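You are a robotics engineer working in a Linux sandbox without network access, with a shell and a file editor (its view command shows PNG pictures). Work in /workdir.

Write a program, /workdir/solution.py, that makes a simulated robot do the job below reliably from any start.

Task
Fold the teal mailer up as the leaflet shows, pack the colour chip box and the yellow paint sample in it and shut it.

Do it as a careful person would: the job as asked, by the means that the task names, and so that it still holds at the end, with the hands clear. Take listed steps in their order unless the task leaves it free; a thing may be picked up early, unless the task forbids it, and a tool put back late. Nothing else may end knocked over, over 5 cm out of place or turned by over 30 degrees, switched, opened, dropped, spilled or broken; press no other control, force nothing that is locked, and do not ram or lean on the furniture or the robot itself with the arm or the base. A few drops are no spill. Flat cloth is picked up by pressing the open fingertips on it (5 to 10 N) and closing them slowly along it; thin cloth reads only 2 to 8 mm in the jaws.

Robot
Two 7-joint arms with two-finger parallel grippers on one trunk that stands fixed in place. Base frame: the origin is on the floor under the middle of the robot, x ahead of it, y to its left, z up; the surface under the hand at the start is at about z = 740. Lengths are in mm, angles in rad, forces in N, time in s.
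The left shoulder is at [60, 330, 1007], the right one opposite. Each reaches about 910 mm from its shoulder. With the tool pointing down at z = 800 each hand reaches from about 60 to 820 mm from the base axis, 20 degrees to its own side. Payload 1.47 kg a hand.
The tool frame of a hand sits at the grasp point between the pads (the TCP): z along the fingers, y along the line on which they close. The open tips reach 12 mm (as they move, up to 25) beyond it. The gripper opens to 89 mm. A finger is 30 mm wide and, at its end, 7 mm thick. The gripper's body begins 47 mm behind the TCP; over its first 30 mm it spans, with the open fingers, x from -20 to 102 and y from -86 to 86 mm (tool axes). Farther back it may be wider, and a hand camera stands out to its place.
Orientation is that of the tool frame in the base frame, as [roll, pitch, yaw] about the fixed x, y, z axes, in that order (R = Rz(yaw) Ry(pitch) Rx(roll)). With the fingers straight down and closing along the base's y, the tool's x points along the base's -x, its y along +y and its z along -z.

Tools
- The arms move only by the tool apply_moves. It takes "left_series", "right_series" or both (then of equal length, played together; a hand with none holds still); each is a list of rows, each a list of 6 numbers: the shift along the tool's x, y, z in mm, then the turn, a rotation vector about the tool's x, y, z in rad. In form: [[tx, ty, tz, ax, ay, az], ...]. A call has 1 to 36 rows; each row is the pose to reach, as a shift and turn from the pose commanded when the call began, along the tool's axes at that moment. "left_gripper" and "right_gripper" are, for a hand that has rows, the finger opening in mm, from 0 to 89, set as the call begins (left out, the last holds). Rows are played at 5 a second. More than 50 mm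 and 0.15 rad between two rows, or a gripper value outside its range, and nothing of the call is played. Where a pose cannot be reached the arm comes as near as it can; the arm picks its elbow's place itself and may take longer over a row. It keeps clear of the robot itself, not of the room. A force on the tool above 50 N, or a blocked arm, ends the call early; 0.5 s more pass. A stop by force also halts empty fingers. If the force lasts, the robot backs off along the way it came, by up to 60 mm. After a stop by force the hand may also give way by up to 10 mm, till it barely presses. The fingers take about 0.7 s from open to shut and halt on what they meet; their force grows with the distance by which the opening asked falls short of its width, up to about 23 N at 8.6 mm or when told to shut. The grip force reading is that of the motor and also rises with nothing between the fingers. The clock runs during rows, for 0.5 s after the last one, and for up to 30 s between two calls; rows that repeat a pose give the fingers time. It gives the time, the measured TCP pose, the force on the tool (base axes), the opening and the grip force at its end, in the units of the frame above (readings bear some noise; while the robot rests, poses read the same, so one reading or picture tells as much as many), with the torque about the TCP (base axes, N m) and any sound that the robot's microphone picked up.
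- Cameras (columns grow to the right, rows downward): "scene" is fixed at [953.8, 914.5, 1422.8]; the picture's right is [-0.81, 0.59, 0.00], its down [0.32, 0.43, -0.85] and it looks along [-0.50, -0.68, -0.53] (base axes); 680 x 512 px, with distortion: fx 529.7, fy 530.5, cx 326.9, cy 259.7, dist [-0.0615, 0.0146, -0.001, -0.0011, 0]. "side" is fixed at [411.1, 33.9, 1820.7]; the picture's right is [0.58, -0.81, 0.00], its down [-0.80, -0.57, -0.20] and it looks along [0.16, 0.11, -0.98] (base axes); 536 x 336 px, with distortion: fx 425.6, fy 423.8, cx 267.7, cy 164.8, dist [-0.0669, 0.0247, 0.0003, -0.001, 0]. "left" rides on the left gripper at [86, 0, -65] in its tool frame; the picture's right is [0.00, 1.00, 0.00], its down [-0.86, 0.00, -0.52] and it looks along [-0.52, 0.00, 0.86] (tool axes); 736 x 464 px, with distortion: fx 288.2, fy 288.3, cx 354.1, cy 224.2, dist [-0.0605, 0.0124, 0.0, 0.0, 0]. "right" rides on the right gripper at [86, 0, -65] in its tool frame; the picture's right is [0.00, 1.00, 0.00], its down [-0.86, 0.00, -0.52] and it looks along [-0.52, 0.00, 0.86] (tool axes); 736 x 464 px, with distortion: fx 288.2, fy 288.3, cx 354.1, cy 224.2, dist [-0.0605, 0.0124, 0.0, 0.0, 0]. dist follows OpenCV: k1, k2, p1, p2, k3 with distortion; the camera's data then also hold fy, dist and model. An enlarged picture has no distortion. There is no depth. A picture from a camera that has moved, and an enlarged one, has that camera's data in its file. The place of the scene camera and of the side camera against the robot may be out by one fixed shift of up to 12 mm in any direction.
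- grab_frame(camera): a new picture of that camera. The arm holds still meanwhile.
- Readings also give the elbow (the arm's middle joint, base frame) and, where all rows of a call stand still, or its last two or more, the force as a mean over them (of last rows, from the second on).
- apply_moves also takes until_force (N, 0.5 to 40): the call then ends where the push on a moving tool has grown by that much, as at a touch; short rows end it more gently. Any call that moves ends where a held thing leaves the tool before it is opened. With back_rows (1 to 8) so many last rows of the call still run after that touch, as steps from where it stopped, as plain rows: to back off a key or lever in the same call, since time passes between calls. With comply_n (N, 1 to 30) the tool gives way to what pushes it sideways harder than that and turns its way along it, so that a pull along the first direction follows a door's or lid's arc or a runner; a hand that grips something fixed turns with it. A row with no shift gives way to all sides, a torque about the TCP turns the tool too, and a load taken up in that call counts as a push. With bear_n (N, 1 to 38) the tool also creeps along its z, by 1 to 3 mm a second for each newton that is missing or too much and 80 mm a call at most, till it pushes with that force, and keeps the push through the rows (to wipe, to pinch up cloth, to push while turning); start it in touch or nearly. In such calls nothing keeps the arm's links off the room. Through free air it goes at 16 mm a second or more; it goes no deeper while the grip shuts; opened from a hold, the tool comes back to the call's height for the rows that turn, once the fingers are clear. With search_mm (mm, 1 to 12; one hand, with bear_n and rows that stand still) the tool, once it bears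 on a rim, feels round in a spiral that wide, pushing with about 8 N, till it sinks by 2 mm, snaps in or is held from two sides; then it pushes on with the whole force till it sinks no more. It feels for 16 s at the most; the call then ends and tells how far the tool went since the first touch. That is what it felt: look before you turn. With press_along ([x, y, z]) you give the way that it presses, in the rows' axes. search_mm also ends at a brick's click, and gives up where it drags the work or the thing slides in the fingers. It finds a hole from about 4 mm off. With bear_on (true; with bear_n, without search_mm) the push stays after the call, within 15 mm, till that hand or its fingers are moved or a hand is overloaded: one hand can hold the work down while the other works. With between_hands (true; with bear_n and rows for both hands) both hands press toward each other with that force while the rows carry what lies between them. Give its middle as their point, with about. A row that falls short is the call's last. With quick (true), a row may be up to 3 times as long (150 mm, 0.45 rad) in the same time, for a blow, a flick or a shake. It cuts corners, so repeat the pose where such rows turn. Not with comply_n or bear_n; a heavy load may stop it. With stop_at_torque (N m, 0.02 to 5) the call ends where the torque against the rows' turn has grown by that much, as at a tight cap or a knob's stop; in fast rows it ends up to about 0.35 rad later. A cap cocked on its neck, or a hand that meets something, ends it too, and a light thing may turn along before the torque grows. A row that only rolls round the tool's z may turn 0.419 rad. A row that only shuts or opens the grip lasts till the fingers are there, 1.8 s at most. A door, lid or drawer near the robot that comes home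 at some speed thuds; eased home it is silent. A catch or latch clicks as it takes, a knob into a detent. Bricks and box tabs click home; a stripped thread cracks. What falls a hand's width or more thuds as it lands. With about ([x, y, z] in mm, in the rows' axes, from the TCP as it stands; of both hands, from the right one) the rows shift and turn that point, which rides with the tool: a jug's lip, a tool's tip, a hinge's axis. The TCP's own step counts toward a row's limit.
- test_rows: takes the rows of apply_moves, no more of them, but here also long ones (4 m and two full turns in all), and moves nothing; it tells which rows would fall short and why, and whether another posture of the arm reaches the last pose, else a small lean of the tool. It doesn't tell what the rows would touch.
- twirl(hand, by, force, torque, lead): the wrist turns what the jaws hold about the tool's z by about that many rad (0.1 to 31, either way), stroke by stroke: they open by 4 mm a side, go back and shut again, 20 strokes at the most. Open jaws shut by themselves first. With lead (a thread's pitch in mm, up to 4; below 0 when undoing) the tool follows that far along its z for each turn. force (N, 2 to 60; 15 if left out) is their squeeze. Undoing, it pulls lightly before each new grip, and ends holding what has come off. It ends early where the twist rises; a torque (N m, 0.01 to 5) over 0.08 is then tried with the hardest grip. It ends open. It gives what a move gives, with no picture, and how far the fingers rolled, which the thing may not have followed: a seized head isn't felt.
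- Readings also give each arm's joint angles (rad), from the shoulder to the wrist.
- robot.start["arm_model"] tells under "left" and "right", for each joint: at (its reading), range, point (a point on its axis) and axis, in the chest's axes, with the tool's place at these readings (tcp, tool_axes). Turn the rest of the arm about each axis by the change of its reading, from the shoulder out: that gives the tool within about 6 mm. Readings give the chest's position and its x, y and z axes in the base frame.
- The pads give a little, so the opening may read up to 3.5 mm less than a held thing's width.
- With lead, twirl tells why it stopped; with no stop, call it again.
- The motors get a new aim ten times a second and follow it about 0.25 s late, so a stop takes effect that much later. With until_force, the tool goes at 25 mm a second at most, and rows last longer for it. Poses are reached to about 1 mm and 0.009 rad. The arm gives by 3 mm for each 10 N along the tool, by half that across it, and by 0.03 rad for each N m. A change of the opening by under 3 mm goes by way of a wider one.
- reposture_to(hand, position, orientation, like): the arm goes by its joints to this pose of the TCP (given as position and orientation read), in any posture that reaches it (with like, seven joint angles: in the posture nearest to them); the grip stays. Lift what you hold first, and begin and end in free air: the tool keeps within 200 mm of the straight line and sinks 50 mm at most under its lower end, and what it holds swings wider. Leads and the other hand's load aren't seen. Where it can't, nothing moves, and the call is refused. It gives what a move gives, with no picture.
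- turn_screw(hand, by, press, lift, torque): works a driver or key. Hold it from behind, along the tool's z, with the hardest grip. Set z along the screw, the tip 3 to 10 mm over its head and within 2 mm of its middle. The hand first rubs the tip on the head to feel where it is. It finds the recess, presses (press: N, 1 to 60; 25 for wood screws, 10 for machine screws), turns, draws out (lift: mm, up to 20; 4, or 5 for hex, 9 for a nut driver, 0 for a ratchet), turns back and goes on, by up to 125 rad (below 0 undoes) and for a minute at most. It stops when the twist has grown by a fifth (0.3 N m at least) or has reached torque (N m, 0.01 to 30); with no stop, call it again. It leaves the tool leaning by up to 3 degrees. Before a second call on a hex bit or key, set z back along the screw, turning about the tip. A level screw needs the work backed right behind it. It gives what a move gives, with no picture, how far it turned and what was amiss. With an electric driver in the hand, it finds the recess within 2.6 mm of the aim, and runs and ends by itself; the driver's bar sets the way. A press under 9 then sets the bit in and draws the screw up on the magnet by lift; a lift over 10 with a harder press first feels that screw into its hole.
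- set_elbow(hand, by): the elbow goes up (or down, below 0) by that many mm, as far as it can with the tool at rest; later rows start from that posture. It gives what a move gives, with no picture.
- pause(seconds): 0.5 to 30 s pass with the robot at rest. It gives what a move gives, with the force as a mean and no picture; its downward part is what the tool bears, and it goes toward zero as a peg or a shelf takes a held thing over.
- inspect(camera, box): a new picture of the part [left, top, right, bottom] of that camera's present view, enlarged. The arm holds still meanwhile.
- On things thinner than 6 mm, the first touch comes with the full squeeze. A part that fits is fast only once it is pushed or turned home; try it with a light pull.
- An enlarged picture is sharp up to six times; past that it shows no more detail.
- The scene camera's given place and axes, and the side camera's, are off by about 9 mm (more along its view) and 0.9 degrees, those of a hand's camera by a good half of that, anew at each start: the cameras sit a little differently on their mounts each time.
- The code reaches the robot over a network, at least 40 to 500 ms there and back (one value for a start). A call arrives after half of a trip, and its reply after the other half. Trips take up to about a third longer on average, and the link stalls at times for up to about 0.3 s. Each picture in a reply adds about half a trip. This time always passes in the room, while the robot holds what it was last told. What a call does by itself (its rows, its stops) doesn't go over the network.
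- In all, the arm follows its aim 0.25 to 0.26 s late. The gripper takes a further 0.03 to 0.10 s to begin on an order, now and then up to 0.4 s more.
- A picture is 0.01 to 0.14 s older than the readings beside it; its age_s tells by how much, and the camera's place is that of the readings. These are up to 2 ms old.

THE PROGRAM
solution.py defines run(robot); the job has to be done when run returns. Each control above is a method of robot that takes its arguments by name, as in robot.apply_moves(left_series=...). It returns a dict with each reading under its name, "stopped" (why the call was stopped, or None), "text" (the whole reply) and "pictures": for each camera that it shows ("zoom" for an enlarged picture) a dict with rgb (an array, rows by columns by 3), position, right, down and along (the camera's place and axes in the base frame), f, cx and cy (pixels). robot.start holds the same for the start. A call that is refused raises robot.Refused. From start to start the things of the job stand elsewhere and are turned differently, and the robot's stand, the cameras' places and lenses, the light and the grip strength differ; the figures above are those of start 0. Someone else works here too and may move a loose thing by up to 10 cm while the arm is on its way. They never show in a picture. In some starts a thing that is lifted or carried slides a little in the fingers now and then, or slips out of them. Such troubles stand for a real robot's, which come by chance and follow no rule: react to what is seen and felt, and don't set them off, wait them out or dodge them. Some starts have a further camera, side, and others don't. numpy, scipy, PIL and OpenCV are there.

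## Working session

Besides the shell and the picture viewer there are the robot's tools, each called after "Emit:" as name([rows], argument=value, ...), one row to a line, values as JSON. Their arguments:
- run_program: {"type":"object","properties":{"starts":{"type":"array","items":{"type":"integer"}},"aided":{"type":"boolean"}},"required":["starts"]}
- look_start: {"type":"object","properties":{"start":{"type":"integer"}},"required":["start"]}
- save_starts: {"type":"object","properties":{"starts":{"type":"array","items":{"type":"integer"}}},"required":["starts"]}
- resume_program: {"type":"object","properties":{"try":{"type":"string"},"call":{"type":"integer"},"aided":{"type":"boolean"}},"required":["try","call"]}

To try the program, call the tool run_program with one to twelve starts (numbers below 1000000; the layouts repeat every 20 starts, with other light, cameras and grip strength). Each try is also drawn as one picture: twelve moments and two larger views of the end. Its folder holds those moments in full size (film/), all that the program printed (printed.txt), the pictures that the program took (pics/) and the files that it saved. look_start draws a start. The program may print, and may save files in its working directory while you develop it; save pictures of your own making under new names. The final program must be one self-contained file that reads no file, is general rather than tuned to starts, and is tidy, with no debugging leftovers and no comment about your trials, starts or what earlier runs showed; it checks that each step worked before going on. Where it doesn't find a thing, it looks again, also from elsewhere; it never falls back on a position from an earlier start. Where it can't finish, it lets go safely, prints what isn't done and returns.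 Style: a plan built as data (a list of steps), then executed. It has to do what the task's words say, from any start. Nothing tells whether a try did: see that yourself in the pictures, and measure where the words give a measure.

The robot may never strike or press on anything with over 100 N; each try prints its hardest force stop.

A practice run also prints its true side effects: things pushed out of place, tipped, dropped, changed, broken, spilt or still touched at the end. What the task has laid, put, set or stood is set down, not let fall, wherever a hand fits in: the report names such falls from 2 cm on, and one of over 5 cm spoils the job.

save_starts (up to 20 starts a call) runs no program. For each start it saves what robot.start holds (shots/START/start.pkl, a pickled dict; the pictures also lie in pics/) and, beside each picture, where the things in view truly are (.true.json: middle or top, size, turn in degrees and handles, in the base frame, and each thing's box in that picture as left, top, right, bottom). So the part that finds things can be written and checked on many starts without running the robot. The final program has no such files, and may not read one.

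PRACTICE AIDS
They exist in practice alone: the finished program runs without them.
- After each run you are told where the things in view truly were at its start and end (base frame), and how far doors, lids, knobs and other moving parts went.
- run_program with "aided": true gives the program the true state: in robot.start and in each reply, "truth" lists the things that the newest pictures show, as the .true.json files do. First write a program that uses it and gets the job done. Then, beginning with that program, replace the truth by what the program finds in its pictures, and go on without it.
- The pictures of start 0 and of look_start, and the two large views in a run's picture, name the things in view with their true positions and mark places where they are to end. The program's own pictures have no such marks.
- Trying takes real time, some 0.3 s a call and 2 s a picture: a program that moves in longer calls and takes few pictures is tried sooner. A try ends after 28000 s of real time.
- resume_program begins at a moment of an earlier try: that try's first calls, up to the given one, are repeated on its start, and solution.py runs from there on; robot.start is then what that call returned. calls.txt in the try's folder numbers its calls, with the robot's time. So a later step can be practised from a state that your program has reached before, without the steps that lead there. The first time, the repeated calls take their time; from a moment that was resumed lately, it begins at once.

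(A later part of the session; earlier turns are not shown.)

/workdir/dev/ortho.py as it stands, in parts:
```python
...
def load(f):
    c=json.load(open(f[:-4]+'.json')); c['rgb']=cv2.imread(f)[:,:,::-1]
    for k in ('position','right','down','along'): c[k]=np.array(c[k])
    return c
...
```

```bash
cd /workdir && for r in 032 036 037 038 039 041 043 044; do d=$(ls -d runs/${r}_*); echo "== $d"; grep -v -E '^(left_|right_|chest|time_s|  NOTE)' $d/printed.txt | cut -c1-200; done
```

```text
== runs/032_start9
over 6 [-2.2  2.6  9.4] w2.6      front wall=142; right front ear=-12; left front ear=-12; BASE [ 0. -2.  1.] yaw 90.0 tilt 0
over 12 [-2.6  5.4 16.7] w3.0      front wall=143; right front ear=-14; left front ear=-14; BASE [ 0. -2.  1.] yaw 90.0 tilt 0
over 16 [-3.4  6.9 22.6] w3.0      front wall=144; right front ear=-16; left front ear=-16; BASE [ 1. -3.  1.] yaw 90.0 tilt 0
front      front wall=85; right front ear=-4; left front ear=-4; BASE [0. 1. 2.] yaw 90.0 tilt 0
[hold] t=107.7 | L tip[156.4  -0.4   5.4] e[0. 0. 0.] F[-2.1  2.1 22.4] w62.2 | R tip[-250.2   -0.3  145.4] e[-0.1  0.5  0.1] F[-0.1 -0.2  0.1] w30.1
slid [-0.6 -0.   0.3]      lid=6; right front ear=-4; front wall=85; left front ear=-4; back wall=130; BASE [ 1. -1.  1.] yaw 90.0 tilt 0
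root [0.2 0.8 1.5]      back wall=131; right front ear=-4; front wall=85; BASE [ 1. -1.  1.] yaw 90.0 tilt 0
press 8 [-1.7  3.1  6.9] [-24.8  16.5  33.9]      back wall=138; right back ear=-5; right front ear=-4; left back ear=-5; front wall=85; BASE [ 1. -1.  1.] yaw 90.0 tilt 0
press 14 [-3.6  4.6 11. ] [-24.6  14.7  31. ]      back wall=143; right back ear=-13; right front ear=-4; left back ear=-13; front wall=85; BASE [ 1. -1.  1.] yaw 91.0 tilt 0
press 20 [-5.2  6.  16.8] [-24.5  12.6  28.1]      back wall=147; right back ear=-24; left back ear=-24; right front ear=-4; front wall=85; BASE [ 1. -1.  1.] yaw 91.0 tilt 0
press 25 [-5.7  7.3 20.2] [-24.5  10.8  25.5]      back wall=151; right back ear=-34; left back ear=-34; right front ear=-4; front wall=83; BASE [ 1. -1.  1.] yaw 91.0 tilt 0
back      right front ear=-4; right back ear=-15; back wall=88; left back ear=-15; front wall=82; BASE [ 1. -1.  2.] yaw 91.0 tilt 0
  STOP: stopped in row 1 (left hand): the held thing left the tool; the commanded pose is now the 
MARK      right back ear=-15; right front ear=-4; back wall=88; front wall=82; BASE [1. 0. 2.] yaw 90.0 tilt 0
== runs/036_start9
ear [-1.1 -0.4  1.1]  BW=80 FW=90 -be=156 @[1. 1. 2.] y90 t0
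ear [ 0.3  0.7 -0.6]  BW=78 FW=90 -be=85 -fe=161 +be=-12 @[1. 0. 2.] y90 t0
ears  BW=77 FW=90 -be=85 -fe=88 +be=-12 @[1. 1. 2.] y90 t0
upright  BW=87 FW=90 -be=85 -fe=88 +be=-12 @[0. 1. 2.] y90 t0
down  BW=85 FW=90 -be=85 -fe=88 -h3=6 -h1=34 -h2=6 +be=-12 @[1. 1. 2.] y90 t0
h1  BW=85 FW=90 -be=88 -fe=89 -h3=5 -h1=84 -h2=6 +be=-12 @[1. 1. 2.] y90 t0
g90 [ 0.5 -0.3  1.5]  BW=85 FW=90 -be=90 -fe=90 -h3=12 -h1=90 -h2=78 @[1. 1. 1.] y90 t0
g143 w37 [ 1.1 -0.5  2.2]  BW=86 FW=90 -be=89 -fe=89 -h3=43 -h1=88 -h2=98 @[0. 1. 1.] y90 t0
g162 w25 [ 2.1 -1.1  0.3]  BW=86 FW=90 -be=90 -fe=89 -h3=61 -h1=89 -h2=98 @[0. 1. 2.] y90 t0
g180 w12 [ 4.9 -1.3  1.5]  BW=86 FW=90 -be=89 -fe=89 -h3=74 -h1=89 -h2=90 @[-1.  1.  1.] y90 t0
[shut] t=233.0 | L tip[ 35.7 -50.9  31. ] e[-2.3  0.5 -0.3] F[-3.6 -0.4  0.4] w3.2 | R tip[-77.3  -7.7  24.6] e[2.6 0.3 2.7] F[4.1 0.2 2.8] w18.8
shut  BW=86 FW=90 -be=89 -fe=89 -h3=79 -h1=89 -h2=86 @[-1.  1.  1.] y90 t0
down [ 0.5  5.  13.1] 16.9  BW=86 FW=90 -be=89 -fe=89 -h3=86 -h1=89 -h2=82 @[-1.  0.  1.] y90 t0
free  BW=86 FW=90 -be=89 -fe=89 -h3=99 -h1=90 -h2=80 @[1. 1. 1.] y90 t0
== runs/037_start9
      left wall top=80; left inner wall=99; left outer wall=90; left front ear=89; left back ear=89; front wall=90; back wall=86; BASE [1. 0. 1.] yaw 90.0 tilt 0
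[539.  42. 740.]
ear [ 0.  -0.9  0. ]  BW=86 FW=90 -be=89 -fe=89 -h3=99 -h1=90 -h2=81 +be=161 @[-1.  0.  2.] y90 t0
ear [ 1.3 -0.1  1.2]  BW=86 FW=90 -be=89 -fe=89 -h3=99 -h1=90 -h2=81 +be=88 +fe=161 @[0. 0. 2.] y90 t0
ears  FW=90 -be=89 -fe=89 -h3=99 -h1=90 -h2=81 +be=88 +fe=88 @[-1.  0.  2.] y90 t0
tilted  BW=84 FW=90 -be=89 -fe=89 -h3=99 -h1=90 -h2=81 +fe=88 @[-6.  0. 30.] y90 t20
down  BW=84 FW=90 -be=89 -fe=90 -h3=99 -h1=90 -h2=81 +be=88 +fe=88 +h3=6 +h1=34 +h2=7 @[ 0. -1.  2.] y90 t0
g90 [-1.  -0.   1.5]  FW=90 -be=89 -fe=89 -h3=99 -h1=90 -h2=81 +be=89 +fe=90 +h3=12 +h1=90 +h2=80 @[0. 0. 2.] y90 t0
g143 w37 [-0.7  0.3  1.5]  FW=90 -be=89 -fe=89 -h3=99 -h1=90 -h2=81 +be=89 +fe=89 +h3=45 +h1=88 +h2=95 @[0. 0. 2.] y90 t0
60 [-2.6 -0.  -0.3] False
66 [-3.1 -0.5 -0.5] False
    FW=90 -be=89 -fe=89 -h3=99 -h1=90 -h2=81 +be=90 +fe=89 +h3=65 +h1=89 +h2=96 @[1. 0. 2.] y90 t0
70 [-5.2 -0.1 -0.2] False
    FW=90 -be=89 -fe=89 -h3=99 -h1=90 -h2=81 +be=89 +fe=89 +h3=65 +h1=89 +h2=96 @[3. 0. 2.] y89 t0
73 [-6.5  0.2 -0.4] False
    FW=90 -be=89 -fe=89 -h3=99 -h1=90 -h2=81 +be=89 +fe=89 +h3=66 +h1=89 +h2=96 @[4. 0. 2.] y89 t1
76 [-8.3 -0.8  0.4] False
    FW=90 -be=89 -fe=89 -h3=99 -h1=90 -h2=81 +be=89 +fe=89 +h3=66 +h1=89 +h2=95 @[6. 1. 2.] y89 t1
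79 [-9.1  1.   0.4] False
    FW=90 -be=89 -fe=89 -h3=99 -h1=90 -h2=81 +be=89 +fe=89 +h3=67 +h1=89 +h2=95 @[7. 1. 2.] y89 t1
[shut] t=319.3 | L tip[79.7 -9.3 26.4] e[ 0.2 -1.1  2.3] F[-1.6  1.4  5. ] w8.9 | R tip[-38.3 -52.7  31.5] e[-0.4 -1.   0.2] F[ 3.3 -0.9  0.5] w3.2
shut  FW=90 -be=89 -fe=89 -h3=99 -h1=90 -h2=81 +be=90 +fe=90 +h3=110 +h1=90 +h2=70 @[ 0. -2.  2.] y89 t0
free  FW=90 -be=89 -fe=89 -h3=99 -h1=90 -h2=81 +be=89 +fe=90 +h3=102 +h1=90 +h2=78 @[-1.  0.  2.] y90 t0
== runs/038_start9
low [-0.3  0.5  1.1]  BW=86 FW=90 -be=89 -fe=89 -h3=98 -h1=90 -h2=81 +be=89 +fe=89 +h3=63 +h1=89 +h2=97 @[-1. -1.  2.] y90 t0
w25.7 [-5.9  0.4  0.7] False  BW=86 FW=90 -be=89 -fe=89 -h3=98 -h1=90 -h2=81 +be=89 +fe=89 +h3=72 +h1=89 +h2=92 @[2. 0. 1.] y89 t0
w17.7 [-3.2  1.3  2.8] False  BW=86 FW=90 -be=89 -fe=90 -h3=98 -h1=90 -h2=81 +be=89 +fe=89 +h3=96 +h1=89 +h2=75 @[ 1. -1.  1.] y89 t0
w9.3 [-1.1  0.8  3. ] False  BW=86 FW=90 -be=89 -fe=90 -h3=98 -h1=90 -h2=81 +be=90 +fe=90 +h3=107 +h1=90 +h2=73 @[-1. -1.  2.] y90 t0
free  FW=90 -be=89 -fe=89 -h3=98 -h1=90 -h2=81 +be=89 +fe=90 +h3=100 +h1=90 +h2=79 @[-1. -1.  2.] y90 t0
clear  -be=89 -fe=89 -h3=98 -h1=90 -h2=81 +be=89 +fe=90 +h3=100 +h1=90 +h2=79 @[-1. -1.  1.] y90 t0
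== runs/039_start9
['teal mailer', 'colour chip box', 'teal mailer inside', 'yellow paint sample', 'teal mailer right lid wing', 'teal mailer left lid wing', 'teal mailer right wall top', 'teal mailer left wall top', 't
  HEARD heard: click
seat [0.3 0.6 4.7]  BW=86 FW=90 -h3=98 -h2=81 +be=89 +fe=90 +h3=99 +h1=90 +h2=80 @[0. 0. 1.] y90 t0
seat [ 0.3  5.1 11.3]  BW=86 FW=90 -h3=98 -h2=81 +be=90 +fe=90 +h3=97 +h1=90 +h2=82 @[0. 0. 2.] y89 t0
seat [ 1.4  6.7 16.7]  BW=86 FW=90 -h3=98 -h2=81 +be=90 +fe=90 +h3=88 +h1=90 +h2=91 @[ 0. -1.  2.] y89 t0
seat [ 1.2  6.1 21.7]  BW=86 FW=90 -h3=98 -h2=81 +be=90 +fe=90 +h3=85 +h1=90 +h2=94 @[ 0. -2.  2.] y89 t0
seated  BW=86 FW=90 -h2=81 +be=89 +fe=89 +h3=85 +h1=90 +h2=94 @[2. 0. 1.] y89 t0
yellow paint sample 39.4
down [19.9 -0.9  7.9] [0.5 0.5 0.6]
yellow paint sample (array([40. , -2.7, 13. ]), 178.0)
colour chip box 44.7
down [-21.8   0.6  12.1] [-0.4 -0.2  0.1]
colour chip box (array([-22. ,  -0.1,  11. ]), 180.0)
[540.  43. 740.]
[tuck] t=421.3 | L tip[246.9   3.1 145.8] e[ 0.2 -0.1  0.2] F[-0.5 -0.1  0.1] w0.0 | R tip[-19.5  55.1 173.5] e[ 0.4 -0.3  2.9] F[0.2 0.4 3.7] w2.7
wing [ 1.6 -1.2  0. ]  BW=87 FW=90 -h2=81 +be=89 +fe=89 +h3=85 +wing=170 +h1=90 +h2=94 @[-1.9 -4.   1. ] y89 t0
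wing  BW=87 -be=89 -h3=98 -h2=81 +be=89 +h3=85 +wing=95 +h1=90 +h2=94 @[-1.9 -4.   1. ] y89 t0
[tuck] t=457.0 | L tip[ 15.4  55.  172.9] e[ 0.5 -0.6  2.3] F[-0.6  0.5  3.3] w2.7 | R tip[-252.5   -3.5  146.3] e[-0.1 -0.1  0. ] F[ 1.3 -0.7  0.4] w39.8
wing [-0.5 -1.5 -0.8]  BW=87 FW=90 -fe=89 -h3=98 -wing=172 -h1=90 -h2=81 +be=89 +wing=95 +h2=94 @[-0.9 -5.   2. ] y90 t0
wing  BW=87 -be=89 -fe=89 -h3=98 -wing=94 -h1=90 -h2=81 +be=89 +wing=95 +h2=94 @[-0.9 -5.   1. ] y90 t0
== runs/041_start9
rim [-56.1 -53.6  66.4]
[-0.1  1.9  6.6]
prefold [1.3 0.2 5.8]  BW=84 FW=88 -be=89 -fe=89 -h3=98 -wing=93 -h1=90 -h2=81 lid=-34 +wing=93 +h2=92 tuck=104 @[-2.  0.  1.] y91 t0
released  BW=87 FW=88 -be=89 -fe=89 -h3=98 -wing=93 -h1=90 -h2=81 lid=-11 +wing=93 +h2=92 tuck=55 @[-2. -1.  2.] y90 t0
f40 [0.6 1.3 2.1]  FW=88 -be=90 -fe=89 -h3=98 -wing=93 -h1=90 -h2=81 lid=43 +h3=88 +wing=93 +h2=91 tuck=55 @[-2. -2.  2.] y89 t0
free [0.  0.  2.4]  BW=91 FW=88 -fe=89 -wing=93 -h2=81 lid=42 +be=90 +h3=88 +wing=93 +h1=90 +h2=91 tuck=55 @[-2. -5.  1.] y88 t0
f24 [-0.3 -0.4  1.2]  BW=91 FW=88 -fe=89 -wing=93 -h2=81 lid=58 +be=90 +h3=88 +wing=93 +h1=90 +h2=91 tuck=55 @[-2. -8.  1.] y88 t0
y-80 [0.1 3.1 3.9] [-1.7 -3.2 -1.5]  BW=91 FW=88 -fe=89 -wing=93 -h2=81 lid=58 +be=90 +h3=88 +wing=93 +h1=90 +h2=91 tuck=57 @[ 0. -4.  1.] y84 t0
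y-71 [-0.5  2.   2.9] [-1.8 -1.5 -0.6]  BW=91 FW=88 -fe=89 -wing=93 -h2=81 lid=55 +be=90 +h3=88 +wing=93 +h1=90 +h2=91 tuck=61 @[ 5. -1.  1.] y78 t0
y-60 [-0.5 -0.4  0.3] [-0.7 -1.5  0.6]  BW=91 FW=88 -fe=89 -h3=98 -wing=93 -h2=81 lid=51 +h3=88 +wing=93 +h1=90 +h2=91 tuck=62 @[9. 1. 1.] y74 t0
y-48 [0.6 2.4 1.2] [-1.3 -1.9 -0.9]  BW=91 FW=88 -fe=89 -h3=98 -wing=93 -h1=90 -h2=81 lid=50 +h3=88 +wing=93 +h2=91 tuck=67 @[13.  5.  1.] y68 t0
y-42 [1.6 1.5 1.4] [-2.8 -1.7  0.1]  BW=91 FW=88 -fe=89 -h3=98 -wing=93 -h1=90 -h2=81 lid=50 +h3=88 +wing=93 +h2=91 tuck=66 @[17.  6.  1.] y64 t0
f20 [3.5 3.5 3.3] [-4.2 -3.  -0.4]  BW=91 FW=88 -fe=89 -h3=98 -wing=93 -h2=81 lid=67 +h3=88 +wing=93 +h1=90 +h2=91 tuck=16 @[34.  7.  1.] y52 t0
in [ 1.  -0.1  1.7]  BW=91 FW=88 -h3=98 -wing=93 -h2=81 lid=68 +fe=89 +h3=88 +wing=93 +h1=90 +h2=91 tuck=36 @[33.  6.  1.] y52 t0
shut [ 2.4  6.8 18.2]  BW=91 FW=87 -wing=93 -h2=81 lid=88 +be=90 +fe=89 +h3=88 +wing=92 +h1=90 +h2=91 tuck=5 @[33.  3.  1.] y53 t0
end  BW=91 FW=87 -wing=93 -h2=81 lid=57 +be=90 +fe=89 +h3=88 +wing=92 +h1=90 +h2=91 tuck=25 @[33.  3.  1.] y53 t0
later  BW=91 -fe=89 -wing=93 -h2=81 lid=50 +be=90 +fe=89 +h3=88 +wing=92 +h1=90 +h2=91 tuck=25 @[33.  3.  1.] y53 t0
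== runs/043_start9
start  BW=87 FW=88 -be=89 -fe=89 -h3=98 -wing=93 -h1=90 -h2=81 lid=-14 +wing=93 +h2=92 tuck=56 @[-2. -1.  2.] y90 t0 E -278
f58 [-0.   1.8  1.7]  BW=91 FW=89 -be=90 -fe=89 -h3=98 -wing=93 -h1=90 -h2=81 lid=26 +wing=93 +h2=91 tuck=55 @[-2. -2.  2.] y90 t1 E -278
f48 [0.2 0.1 2.1]  BW=91 FW=88 -be=90 -fe=89 -h3=98 -wing=93 -h1=90 -h2=81 lid=37 +wing=93 +h2=91 tuck=73 @[-2. -2.  2.] y90 t0 E -278
stop [-1.1 -0.3  1.6] [0.3 0.  0.1]  BW=91 -be=90 -h3=98 -wing=93 -h1=90 -h2=81 lid=37 +be=90 +h3=88 +wing=93 +h2=91 tuck=73 @[-2. -2.  1.] y90 t0 E -215
42,75 [ 0.2 -0.8  1.9] [-0.3 -0.8 -0.2]  BW=91 FW=88 -be=90 -h3=98 -wing=93 -h2=81 lid=44 +be=90 +h3=88 +wing=93 +h2=91 tuck=85 @[-2. -2.  1.] y90 t0 E -215
38,92 [ 0.4 -1.9  1.8] [0.8 1.1 0.5]  BW=91 FW=88 -be=90 -h3=98 -wing=93 -h2=81 lid=50 +be=90 +h3=88 +wing=93 +h2=91 tuck=93 @[-2.  3.  1.] y90 t0 E -214
36,110 [ 0.7 -3.4  2.5] [-0.5  1.3  0.1]  BW=91 FW=88 -be=90 -h3=98 -wing=93 -h2=81 lid=52 +be=90 +h3=88 +wing=93 +h2=91 tuck=108 @[-2.  3.  1.] y90 t0 E -214
30,108 [-1.2 -1.9  1.9] [-0.9  1.1  1.7]  BW=91 FW=88 -be=90 -h3=98 -wing=93 -h2=81 lid=57 +be=90 +h3=88 +wing=93 +h2=91 tuck=108 @[-2.  3.  1.] y90 t0 E -214
24,104 [-1.3 -0.3  2.2] [-0.6  1.1 -0.8]  BW=91 FW=88 -be=90 -wing=93 -h2=81 lid=63 +be=90 +fe=89 +h3=88 +wing=93 +h2=91 tuck=104 @[-1.  2.  1.] y90 t0 E -214
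open [-0.5  0.3  3.1] [ 0.1 -0.1 -0.4]  BW=91 FW=84 -be=90 -wing=93 -h2=81 lid=62 +be=90 +fe=89 +h3=88 +wing=93 +h2=91 tuck=100 @[-2.  1.  1.] y90 t0 E -212
shut [-1.   2.1  4.1]  BW=91 FW=84 -h3=98 -wing=93 -h2=81 lid=84 +fe=89 +h3=88 +wing=93 +h1=90 +h2=91 tuck=41 @[ -4. -39.   1.] y90 t0 E -256
end  BW=91 FW=84 -h3=98 -wing=93 -h2=81 lid=47 +fe=89 +h3=88 +wing=93 +h1=90 +h2=91 tuck=51 @[ -4. -39.   1.] y90 t0 E -256
later  -be=90 -fe=89 -h3=98 -wing=93 -h1=90 -h2=81 +be=90 +fe=89 +h3=88 +wing=93 +h1=90 +h2=91 @[ -4. -39.   1.] y90 t0 E -305
== runs/044_start9
18 [ 0.  -3.6  4.3] [-0.7  2.8 -0.2]  BW=91 FW=86 -be=90 -wing=93 -h2=81 lid=69 +be=90 +fe=89 +h3=88 +wing=93 +h2=91 tuck=101 @[-1.  4.  1.] y90 t0 E -214
12 [-0.6 -1.5  3.4] [ 0.3  3.  -0.4]  BW=91 FW=85 -be=90 -wing=93 -h2=81 lid=75 +be=90 +fe=89 +h3=88 +wing=93 +h2=91 tuck=99 @[-2.  4.  1.] y90 t0 E -214
6 [-0.1 -1.2  2.8] [-0.1  1.3  0. ]  BW=91 FW=85 -be=90 -wing=93 -h2=81 lid=82 +be=90 +fe=89 +h3=88 +wing=93 +h2=91 tuck=95 @[-2.  3.  1.] y90 t0 E -214
0 [ 0.9 -0.2  2.5] [-0.4  0.4  0.8]  BW=91 FW=85 -be=90 -h3=98 -wing=93 -h2=81 lid=90 +fe=89 +h3=88 +wing=93 +h2=91 tuck=89 @[-2.  3.  1.] y90 t0 E -214
-7 [1.8 3.6 7.5] [ 1.1 -0.4 -0.2]  BW=91 FW=85 -be=90 -h3=98 -wing=93 -h2=81 lid=91 +fe=89 +h3=88 +wing=93 +h2=91 tuck=88 @[-3.  1.  1.] y90 t0 E -213
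end  BW=91 FW=85 -be=90 -h3=98 -wing=93 -h2=81 lid=91 +fe=89 +h3=88 +wing=93 +h2=91 tuck=88 @[-3.  1.  1.] y90 t0 E -271
later  -be=90 -fe=89 -h3=98 -wing=93 -h1=90 -h2=81 +be=90 +fe=89 +h3=88 +wing=93 +h1=90 +h2=91 @[-3.  1.  1.] y90 t0 E -302
None
None
```

```bash
cd /workdir && for r in 021 022 023; do d=$(ls -d runs/${r}_*); echo "== $d"; awk '/^def run/,0' $d/solution.py | head -30;  grep -v -E '^(left_|right_|chest|time_s|  NOTE)' $d/printed.txt | cut -c1-220 | head -24; done; python3 - <<'E'
import pickle
s=pickle.load(open('shots/9/start.pkl','rb'))
print([k for k in s]); print(s['text'][:1500])
E
```

```text
== runs/021_start9
def run(robot):
    b=resume(robot); b.M=pose(rot((0,0,1),-100),(504,56,740)); b.snap(); fineM(b); X=28
    def S(y,z,w,t=6): 
        c,s=cs(t); return b.P((X,y,z),z=(0,s,-c),x=(1,0,0),w=w,off=(0,w/2,0))
    def pr(tag,part=False):
        w=b.r['right_gripper_width']
        o=f"{tag} {where(b,'right',(0,w/2,0))} F{np.round(b.M[:3,:3].T@b.F('right'),1)} w{w} L{where(b,'left')} F{np.round(b.M[:3,:3].T@b.F('left'),1)}"
        if part: b.snap(at=(0,-60,20),quiet=True); o+=f" ang {b.truth['teal mailer front wall']['now']} {b.truth['teal mailer']['centre']} {b.truth['teal mailer']['tilt']}"
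        print(o)
    w=45; p=where(b,'right',(0,w/2,0)); pr('table'); z0=p[2]-0.7
    def arc(a,r,w):
        c,s=cs(a); return S(-51.5-r*c,z0+r*s,w)
    b.go(right=[S(-109,z0,w),arc(0,51,w),arc(0,51,w)]); pr(0)
    for a in (12,26,42,55):
        r=b.go(right=arc(a,51,w)); pr(a,True)
        if r['stopped']: print(r['text']); break
      BASE [0. 0. 1.] yaw -100.0 tilt 0
table [  27.8 -115.3    0.8] F[-0.3 -0.5 -0.5] w45.1 L[38.4 35.6 13.1] F[ 0.2  2.  23.3]
0 [  27.5 -109.5    0.7] F[ 2.2 -8.2  3.7] w46.6 L[38.3 35.6 13.1] F[ 0.5  2.2 23.4]
12 [  27.4 -108.7    9.1] F[-0.  -8.1 -0.9] w46.6 L[38.4 35.6 13.1] F[ 1.6  2.4 22.9] ang 8.4 [504.0, 56.0, 741.0] 0
26 [  27.7 -105.9   20.2] F[ 1.1 -8.2 -1.2] w46.6 L[38.3 35.7 13.1] F[ 0.7  2.4 23.7] ang 19.7 [504.0, 56.0, 742.0] 0
42 [ 27.3 -98.3  34.2] F[  2.5 -11.7   4. ] w47.3 L[38.3 36.1 13.1] F[ 0.9  2.7 22. ] ang 34.7 [505.0, 56.0, 741.0] 0
55 [ 27.  -89.6  43.6] F[  3.  -11.1   6.2] w47.5 L[38.3 36.2 13.1] F[ 1.   3.9 22.6] ang 47.3 [505.0, 56.0, 741.0] 0
== runs/022_start9
def run(robot):
    b=Bot(robot); fineM(b)
    carry(b,'right','colour chip box',(660,-400),0); home(b,'right')
    X=scoop(b,'right',-1,(-1,0.2)); state(b,'pinched')
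    slide(b,'right',(540,0),-170); state(b,'slid'); overfold_front(b,'right',-1,X); fineM(b); home(b,'right')
    back_wall(b)
up [  7.5 -13.1  14.6] [ 1.5  3.9 27. ]
scooped      front wall=27; BASE [-0.2  1.   1. ] yaw -101.0 tilt 0
raised [ 1.1 -5.1  1.5]
[pinch] t=51.8 | L tip[37.4 30.3 13.4] e[-0.2  0.3  0. ] F[ 1.4  2.6 27. ] w0.0 | R tip[ 27.1 -51.5  32.6] e[-0.8 -0.3  0.3] F[-0.7  0.4  0.5] w2.9
pinched      front wall=89; BASE [-0.2  1.   1. ] yaw -100.0 tilt 0
slid      front wall=89; BASE [-0.  1.  2.] yaw 90.0 tilt 0
[ 0.1 -1.1  6. ]
over      front wall=142; right front ear=-9; left front ear=-9; BASE [1. 0. 2.] yaw 90.0 tilt 1
front      front wall=77; BASE [1. 3. 1.] yaw 90.0 tilt 0
  STOP: stopped in row 6 (right hand): the arm was blocked; the commanded pose is now the measured
[hold] t=99.4 | L tip[115.6 -11.1  13.6] e[0. 0. 0.] F[-1.3  0.1 20. ] w51.6 | R tip[-277.  134.  187.] e[-0.2  0.4  0. ] F[ 0.1 -0.1  0.1] w59.9
under      front wall=76; BASE [0. 0. 2.] yaw 90.0 tilt 0
[ 0.3  0.5 -0.3] [-0.2 -0.3 23.7]
90      tuck flap=4; lid=10; front wall=76; back wall=82; BASE [0. 0. 2.] yaw 90.0 tilt 0
[-0.3  0.8  0.4] [-1.1  0.3 23.9]
120      tuck flap=3; lid=9; front wall=76; back wall=113; BASE [0. 0. 2.] yaw 90.0 tilt 0
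[-0.8 -0.4  1. ] [-0.8  0.7 23.4]
140      tuck flap=3; right back ear=-6; lid=8; front wall=76; back wall=134; BASE [0. 0. 2.] yaw 90.0 tilt 0
[-0.   1.1  0.9] [-0.5  0.2 24.1]
150      tuck flap=3; right back ear=-8; lid=18; front wall=76; back wall=137; BASE [0. 0. 1.] yaw 90.0 tilt 0
  STOP: stopped in row 1 (left hand): the held thing left the tool; the commanded pose is now the 
back      front wall=76; back wall=74; lid=6; BASE [-0.  1.  2.] yaw 91.0 tilt 0
== runs/023_start9
def run(robot):
    b=resume(robot); b.M=pose(rot((0,0,1),90),(537,1,740)); 
    def pj(t): print(t,b.r['right_position'],b.r['right_joint angles'],b.r['right_elbow'])
    pj('start'); home(b,'right'); pj('home')
    c,s=cs(30); T=b.P((35,282,60),z=(0,-s,-c),x=(1,0,0),w=60,off=(0,-30,0))
    Ts=swing('right',b.cmd['right'],up(T,900-T[2,3]))
    for i in range(0,len(Ts),2):
        r=b.go(right=Ts[i:i+2],turn=0.149,step=49); pj(i)
        if r['stopped']: break
    robot.grab_frame(camera='scene'); robot.grab_frame(camera='side')
start [595.1, 28.8, 866.2] [1.004, 0.89, -0.724, 1.19, 0.597, 1.34, 1.859] [224.4, -135.9, 1161.4]
home [430.1, -339.1, 958.3] [1.028, -0.567, -0.922, 2.37, -0.48, 1.183, 0.389] [29.5, -466.2, 1269.5]
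0 [408.7, -289.1, 951.1] [1.035, -0.649, -0.805, 2.498, -0.531, 1.119, 0.356] [17.7, -477.6, 1260.4]
  STOP: stopped in row 2 (right hand): the arm was blocked (forearm on something outside); the com
2 [404.8, -282.0, 947.4] [0.988, -0.632, -0.747, 2.531, -0.513, 1.08, 0.316] [12.2, -466.7, 1265.5]
['stopped', 'text', 'time_s', 'left_position', 'left_orientation', 'left_force', 'left_wrist_torque', 'left_gripper_width', 'left_gripper_force', 'left_joint angles', 'left_elbow', 'right_position', 'right_orientation', 'right_force', 'right_wrist_torque', 'right_gripper_width', 'right_gripper_force', 'right_joint angles', 'right_elbow', 'chest position', 'chest axes', 'pictures', 'arm_model']
time_s: 0.0
left_position: [468.3, 247.6, 1029.3]
left_orientation: [3.141, 0.0, 3.141]
left_force: [-0.4, 0.6, -0.4]
left_wrist_torque: [-0.01, -0.02, 0.03]
left_gripper_width: 88.6
left_gripper_force: 0.1
left_joint angles: [1.302, -0.393, -0.944, 2.072, -0.325, 1.321, -2.663]
left_elbow: [78.7, 420.7, 1292.0]
right_position: [442.8, -134.2, 1040.9]
right_orientation: [-3.142, 0.0, -3.141]
right_force: [0.4, -0.3, -0.1]
right_wrist_torque: [-0.02, 0.0, 0.01]
right_gripper_width: 88.8
right_gripper_force: 0.1
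right_joint angles: [0.963, -0.187, -0.449, 2.007, -0.084, 1.304, -2.599]
right_elbow: [75.5, -348.5, 1302.6]
chest position: [-0.2, -0.1, 1007.1]
chest axes: [[1.0, 0.0, 0.0], [0.0, 1.0, 0.0], [0.0, 0.0, 1.0]]
```

View /workdir/runs/044_start9/film.png

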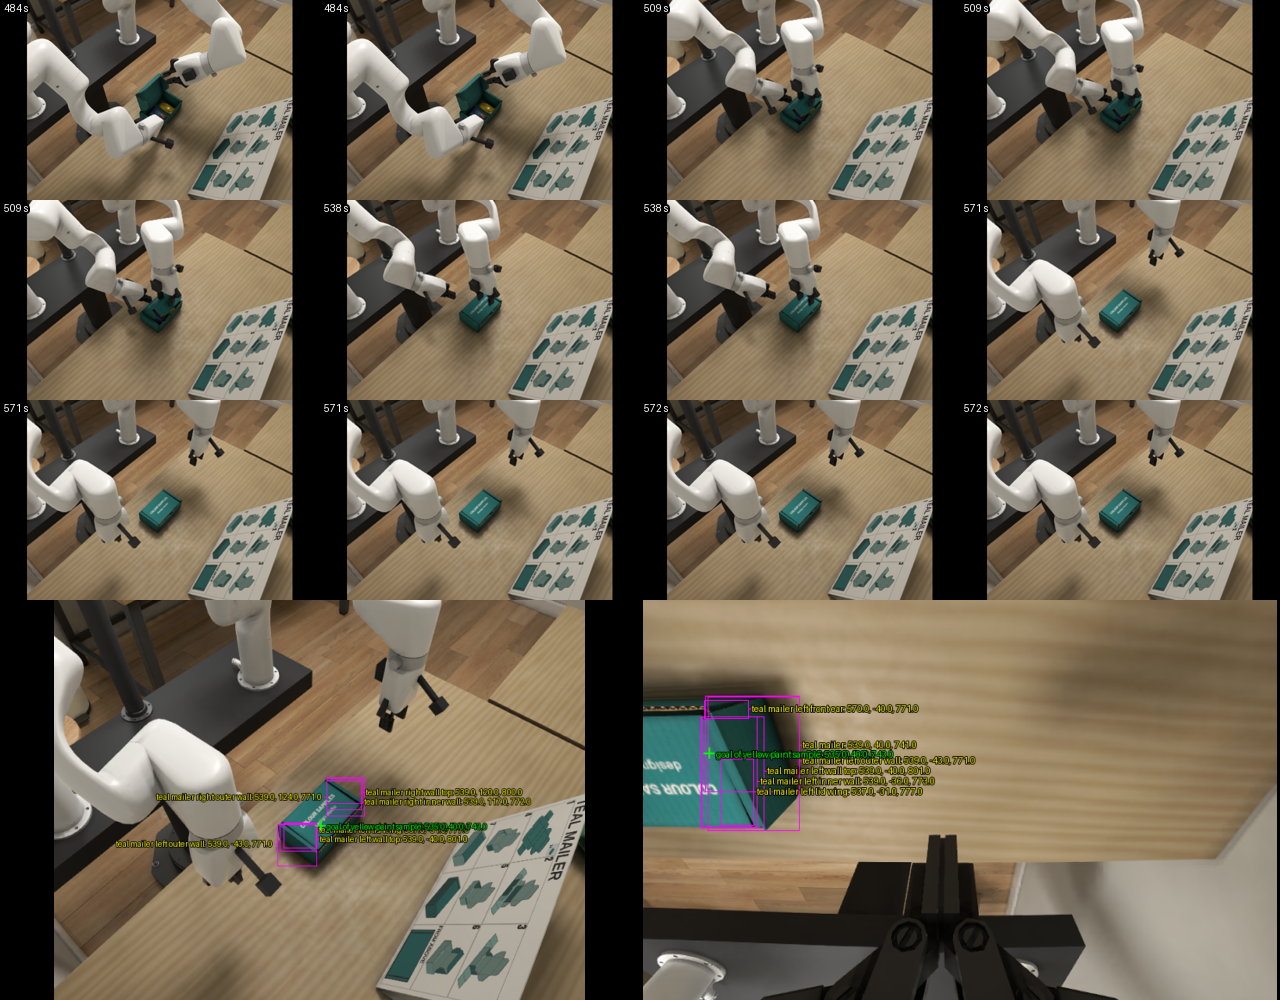

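```bash
cd /workdir && python3 - <<'E'
import json,glob,pickle,numpy as np
out={}
for k in range(20):
    T={}
    for f in glob.glob(f'shots/{k}/pics/*.true.json'):
        for t in json.load(open(f))['things']: T[t['name']]=t
    s=pickle.load(open(f'shots/{k}/start.pkl','rb'))
    m=T['teal mailer']; o=f"{k:2d} M{m['centre'][:2]} y{m['yaw']:5.0f} "
    for n in ('colour chip box','yellow paint sample'):
        t=T[n]; c=np.array(t['centre'][:2]); d=min(np.linalg.norm(c-[60,330]),np.linalg.norm(c-[60,-330]))
        o+=f"| {n[:4]} {t['centre'][:2]} y{t['yaw']:5.0f} d{d:.0f} "
    print(o,'L',np.round(s['left_position']),round(s['left_joint angles'][6],1),'R',np.round(s['right_position']),round(s['right_joint angles'][6],1),'side' in s['pictures'], [n for n in T if not n.startswith(('teal','colour','yellow p'))])
E
```

```text
 0 M[560.0, 73.0] y -122 | colo [566.0, -156.0] y   50 d535 | yell [574.0, 381.0] y  100 d517  L [ 308.  644. 1039.] 2.3 R [ 451. -102.  989.] -2.6 True []
 1 M[686.0, -34.0] y   69 | colo [507.0, -158.0] y   83 d479 | yell [689.0, 262.0] y -130 d633  L [ 352.  604. 1080.] 2.4 R [ 498. -242.  996.] -2.8 True []
 2 M[550.0, 85.0] y  -78 | colo [542.0, -325.0] y  -25 d482 | yell [589.0, 459.0] y  -58 d545  L [460. 272. 997.] -2.5 R [ 440. -143. 1037.] -2.5 True []
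 3 M[657.0, 97.0] y   67 | colo [489.0, -320.0] y -144 d429 | yell [530.0, 342.0] y  -61 d470  L [ 388.  253. 1084.] -2.6 R [ 454.  -90. 1015.] -2.6 True []
 4 M[613.0, 34.0] y  152 | colo [533.0, -356.0] y -159 d474 | yell [745.0, 291.0] y -110 d686  L [ 349.  607. 1046.] 2.3 R [ 436. -154. 1038.] -2.5 True []
 5 M[506.0, -40.0] y  -51 | colo [577.0, -394.0] y   68 d521 | yell [510.0, 267.0] y  108 d454  L [ 448.  118. 1009.] -2.6 R [ 569. -344. 1016.] -2.7 True []
 6 M[549.0, -79.0] y  -57 | colo [704.0, -349.0] y  -97 d644 | yell [648.0, 311.0] y -179 d588  L [ 450.  108. 1034.] -2.6 R [ 327. -628. 1030.] 2.3 True []
 7 M[592.0, 101.0] y -172 | colo [547.0, -385.0] y   72 d490 | yell [476.0, 315.0] y  146 d416  L [578. 321. 985.] -2.5 R [ 439. -148.  992.] -2.5 True []
 8 M[506.0, 145.0] y  -39 | colo [638.0, -181.0] y -128 d597 | yell [486.0, 456.0] y -142 d444  L [ 480.  363. 1030.] 2.9 R [453. -96. 976.] -2.6 True []
 9 M[504.0, 56.0] y -100 | colo [534.0, -185.0] y -107 d496 | yell [611.0, 310.0] y   91 d551  L [ 468.  248. 1029.] -2.7 R [ 443. -134. 1041.] -2.6 True []
10 M[576.0, 161.0] y  129 | colo [472.0, -129.0] y -125 d458 | yell [401.0, 401.0] y   20 d348  L [ 407.  324. 1048.] -2.7 R [ 522.  -10. 1016.] -2.4 True []
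11 M[648.0, -73.0] y  144 | colo [758.0, -391.0] y -139 d701 | yell [636.0, 243.0] y -141 d583  L [493. 114. 981.] -2.7 R [ 252. -552. 1015.] 2.3 True []
12 M[616.0, -163.0] y   67 | colo [538.0, -492.0] y   30 d505 | yell [567.0, 308.0] y  178 d507  L [446. 123. 993.] -2.6 R [ 464. -282. 1014.] -2.7 True []
13 M[468.0, 28.0] y  -71 | colo [564.0, -233.0] y  162 d513 | yell [507.0, 280.0] y   15 d450  L [468. 224. 992.] -2.6 R [ 439. -147.  995.] -2.5 True []
14 M[561.0, -97.0] y -140 | colo [597.0, -401.0] y -167 d542 | yell [457.0, 197.0] y   14 d419  L [ 448.  114. 1019.] -2.6 R [ 502. -303.  983.] -2.7 True []
15 M[544.0, 54.0] y   -8 | colo [475.0, -109.0] y -157 d470 | yell [465.0, 400.0] y  -59 d411  L [ 406.  222. 1030.] -2.7 R [ 378. -101. 1072.] -2.5 True []
16 M[590.0, 74.0] y  -67 | colo [732.0, -143.0] y  -99 d698 | yell [630.0, 306.0] y -152 d571  L [576. 263. 997.] -2.6 R [ 532. -198.  988.] -2.9 True []
17 M[494.0, -58.0] y  -80 | colo [581.0, -314.0] y   87 d521 | yell [671.0, 165.0] y  -60 d633  L [476. 636. 993.] 2.5 R [ 423. -189. 1083.] -2.4 True []
18 M[608.0, -1.0] y   49 | colo [633.0, -284.0] y   77 d575 | yell [592.0, 329.0] y   91 d532  L [ 470.  228. 1004.] -2.6 R [ 430. -170. 1039.] -2.4 True []
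19 M[656.0, 117.0] y  110 | colo [670.0, -185.0] y  -95 d627 | yell [666.0, 409.0] y -156 d611  L [ 404.  226. 1083.] -2.7 R [ 306. -491. 1006.] 2.3 True []
```

```bash
cd /workdir && python3 - <<'E'
from PIL import Image
W=Image.new('RGB',(4*400,2*301+2*252))
for i,k in enumerate((1,3,11,19)):
    W.paste(Image.open(f'shots/{k}/pics/000_scene.png').resize((400,301)),(i*400,0))
    W.paste(Image.open(f'shots/{k+0}/pics/000_left.png').resize((400,252)),(i*400,602))
    W.paste(Image.open(f'shots/{k+0}/pics/000_right.png').resize((400,252)),(i*400,854))
for i,k in enumerate((0,5,7,14)):
    W.paste(Image.open(f'shots/{k}/pics/000_scene.png').resize((400,301)),(i*400,301))
W.save('v/a.jpg',quality=88)
E
```

```text
(no output)
```

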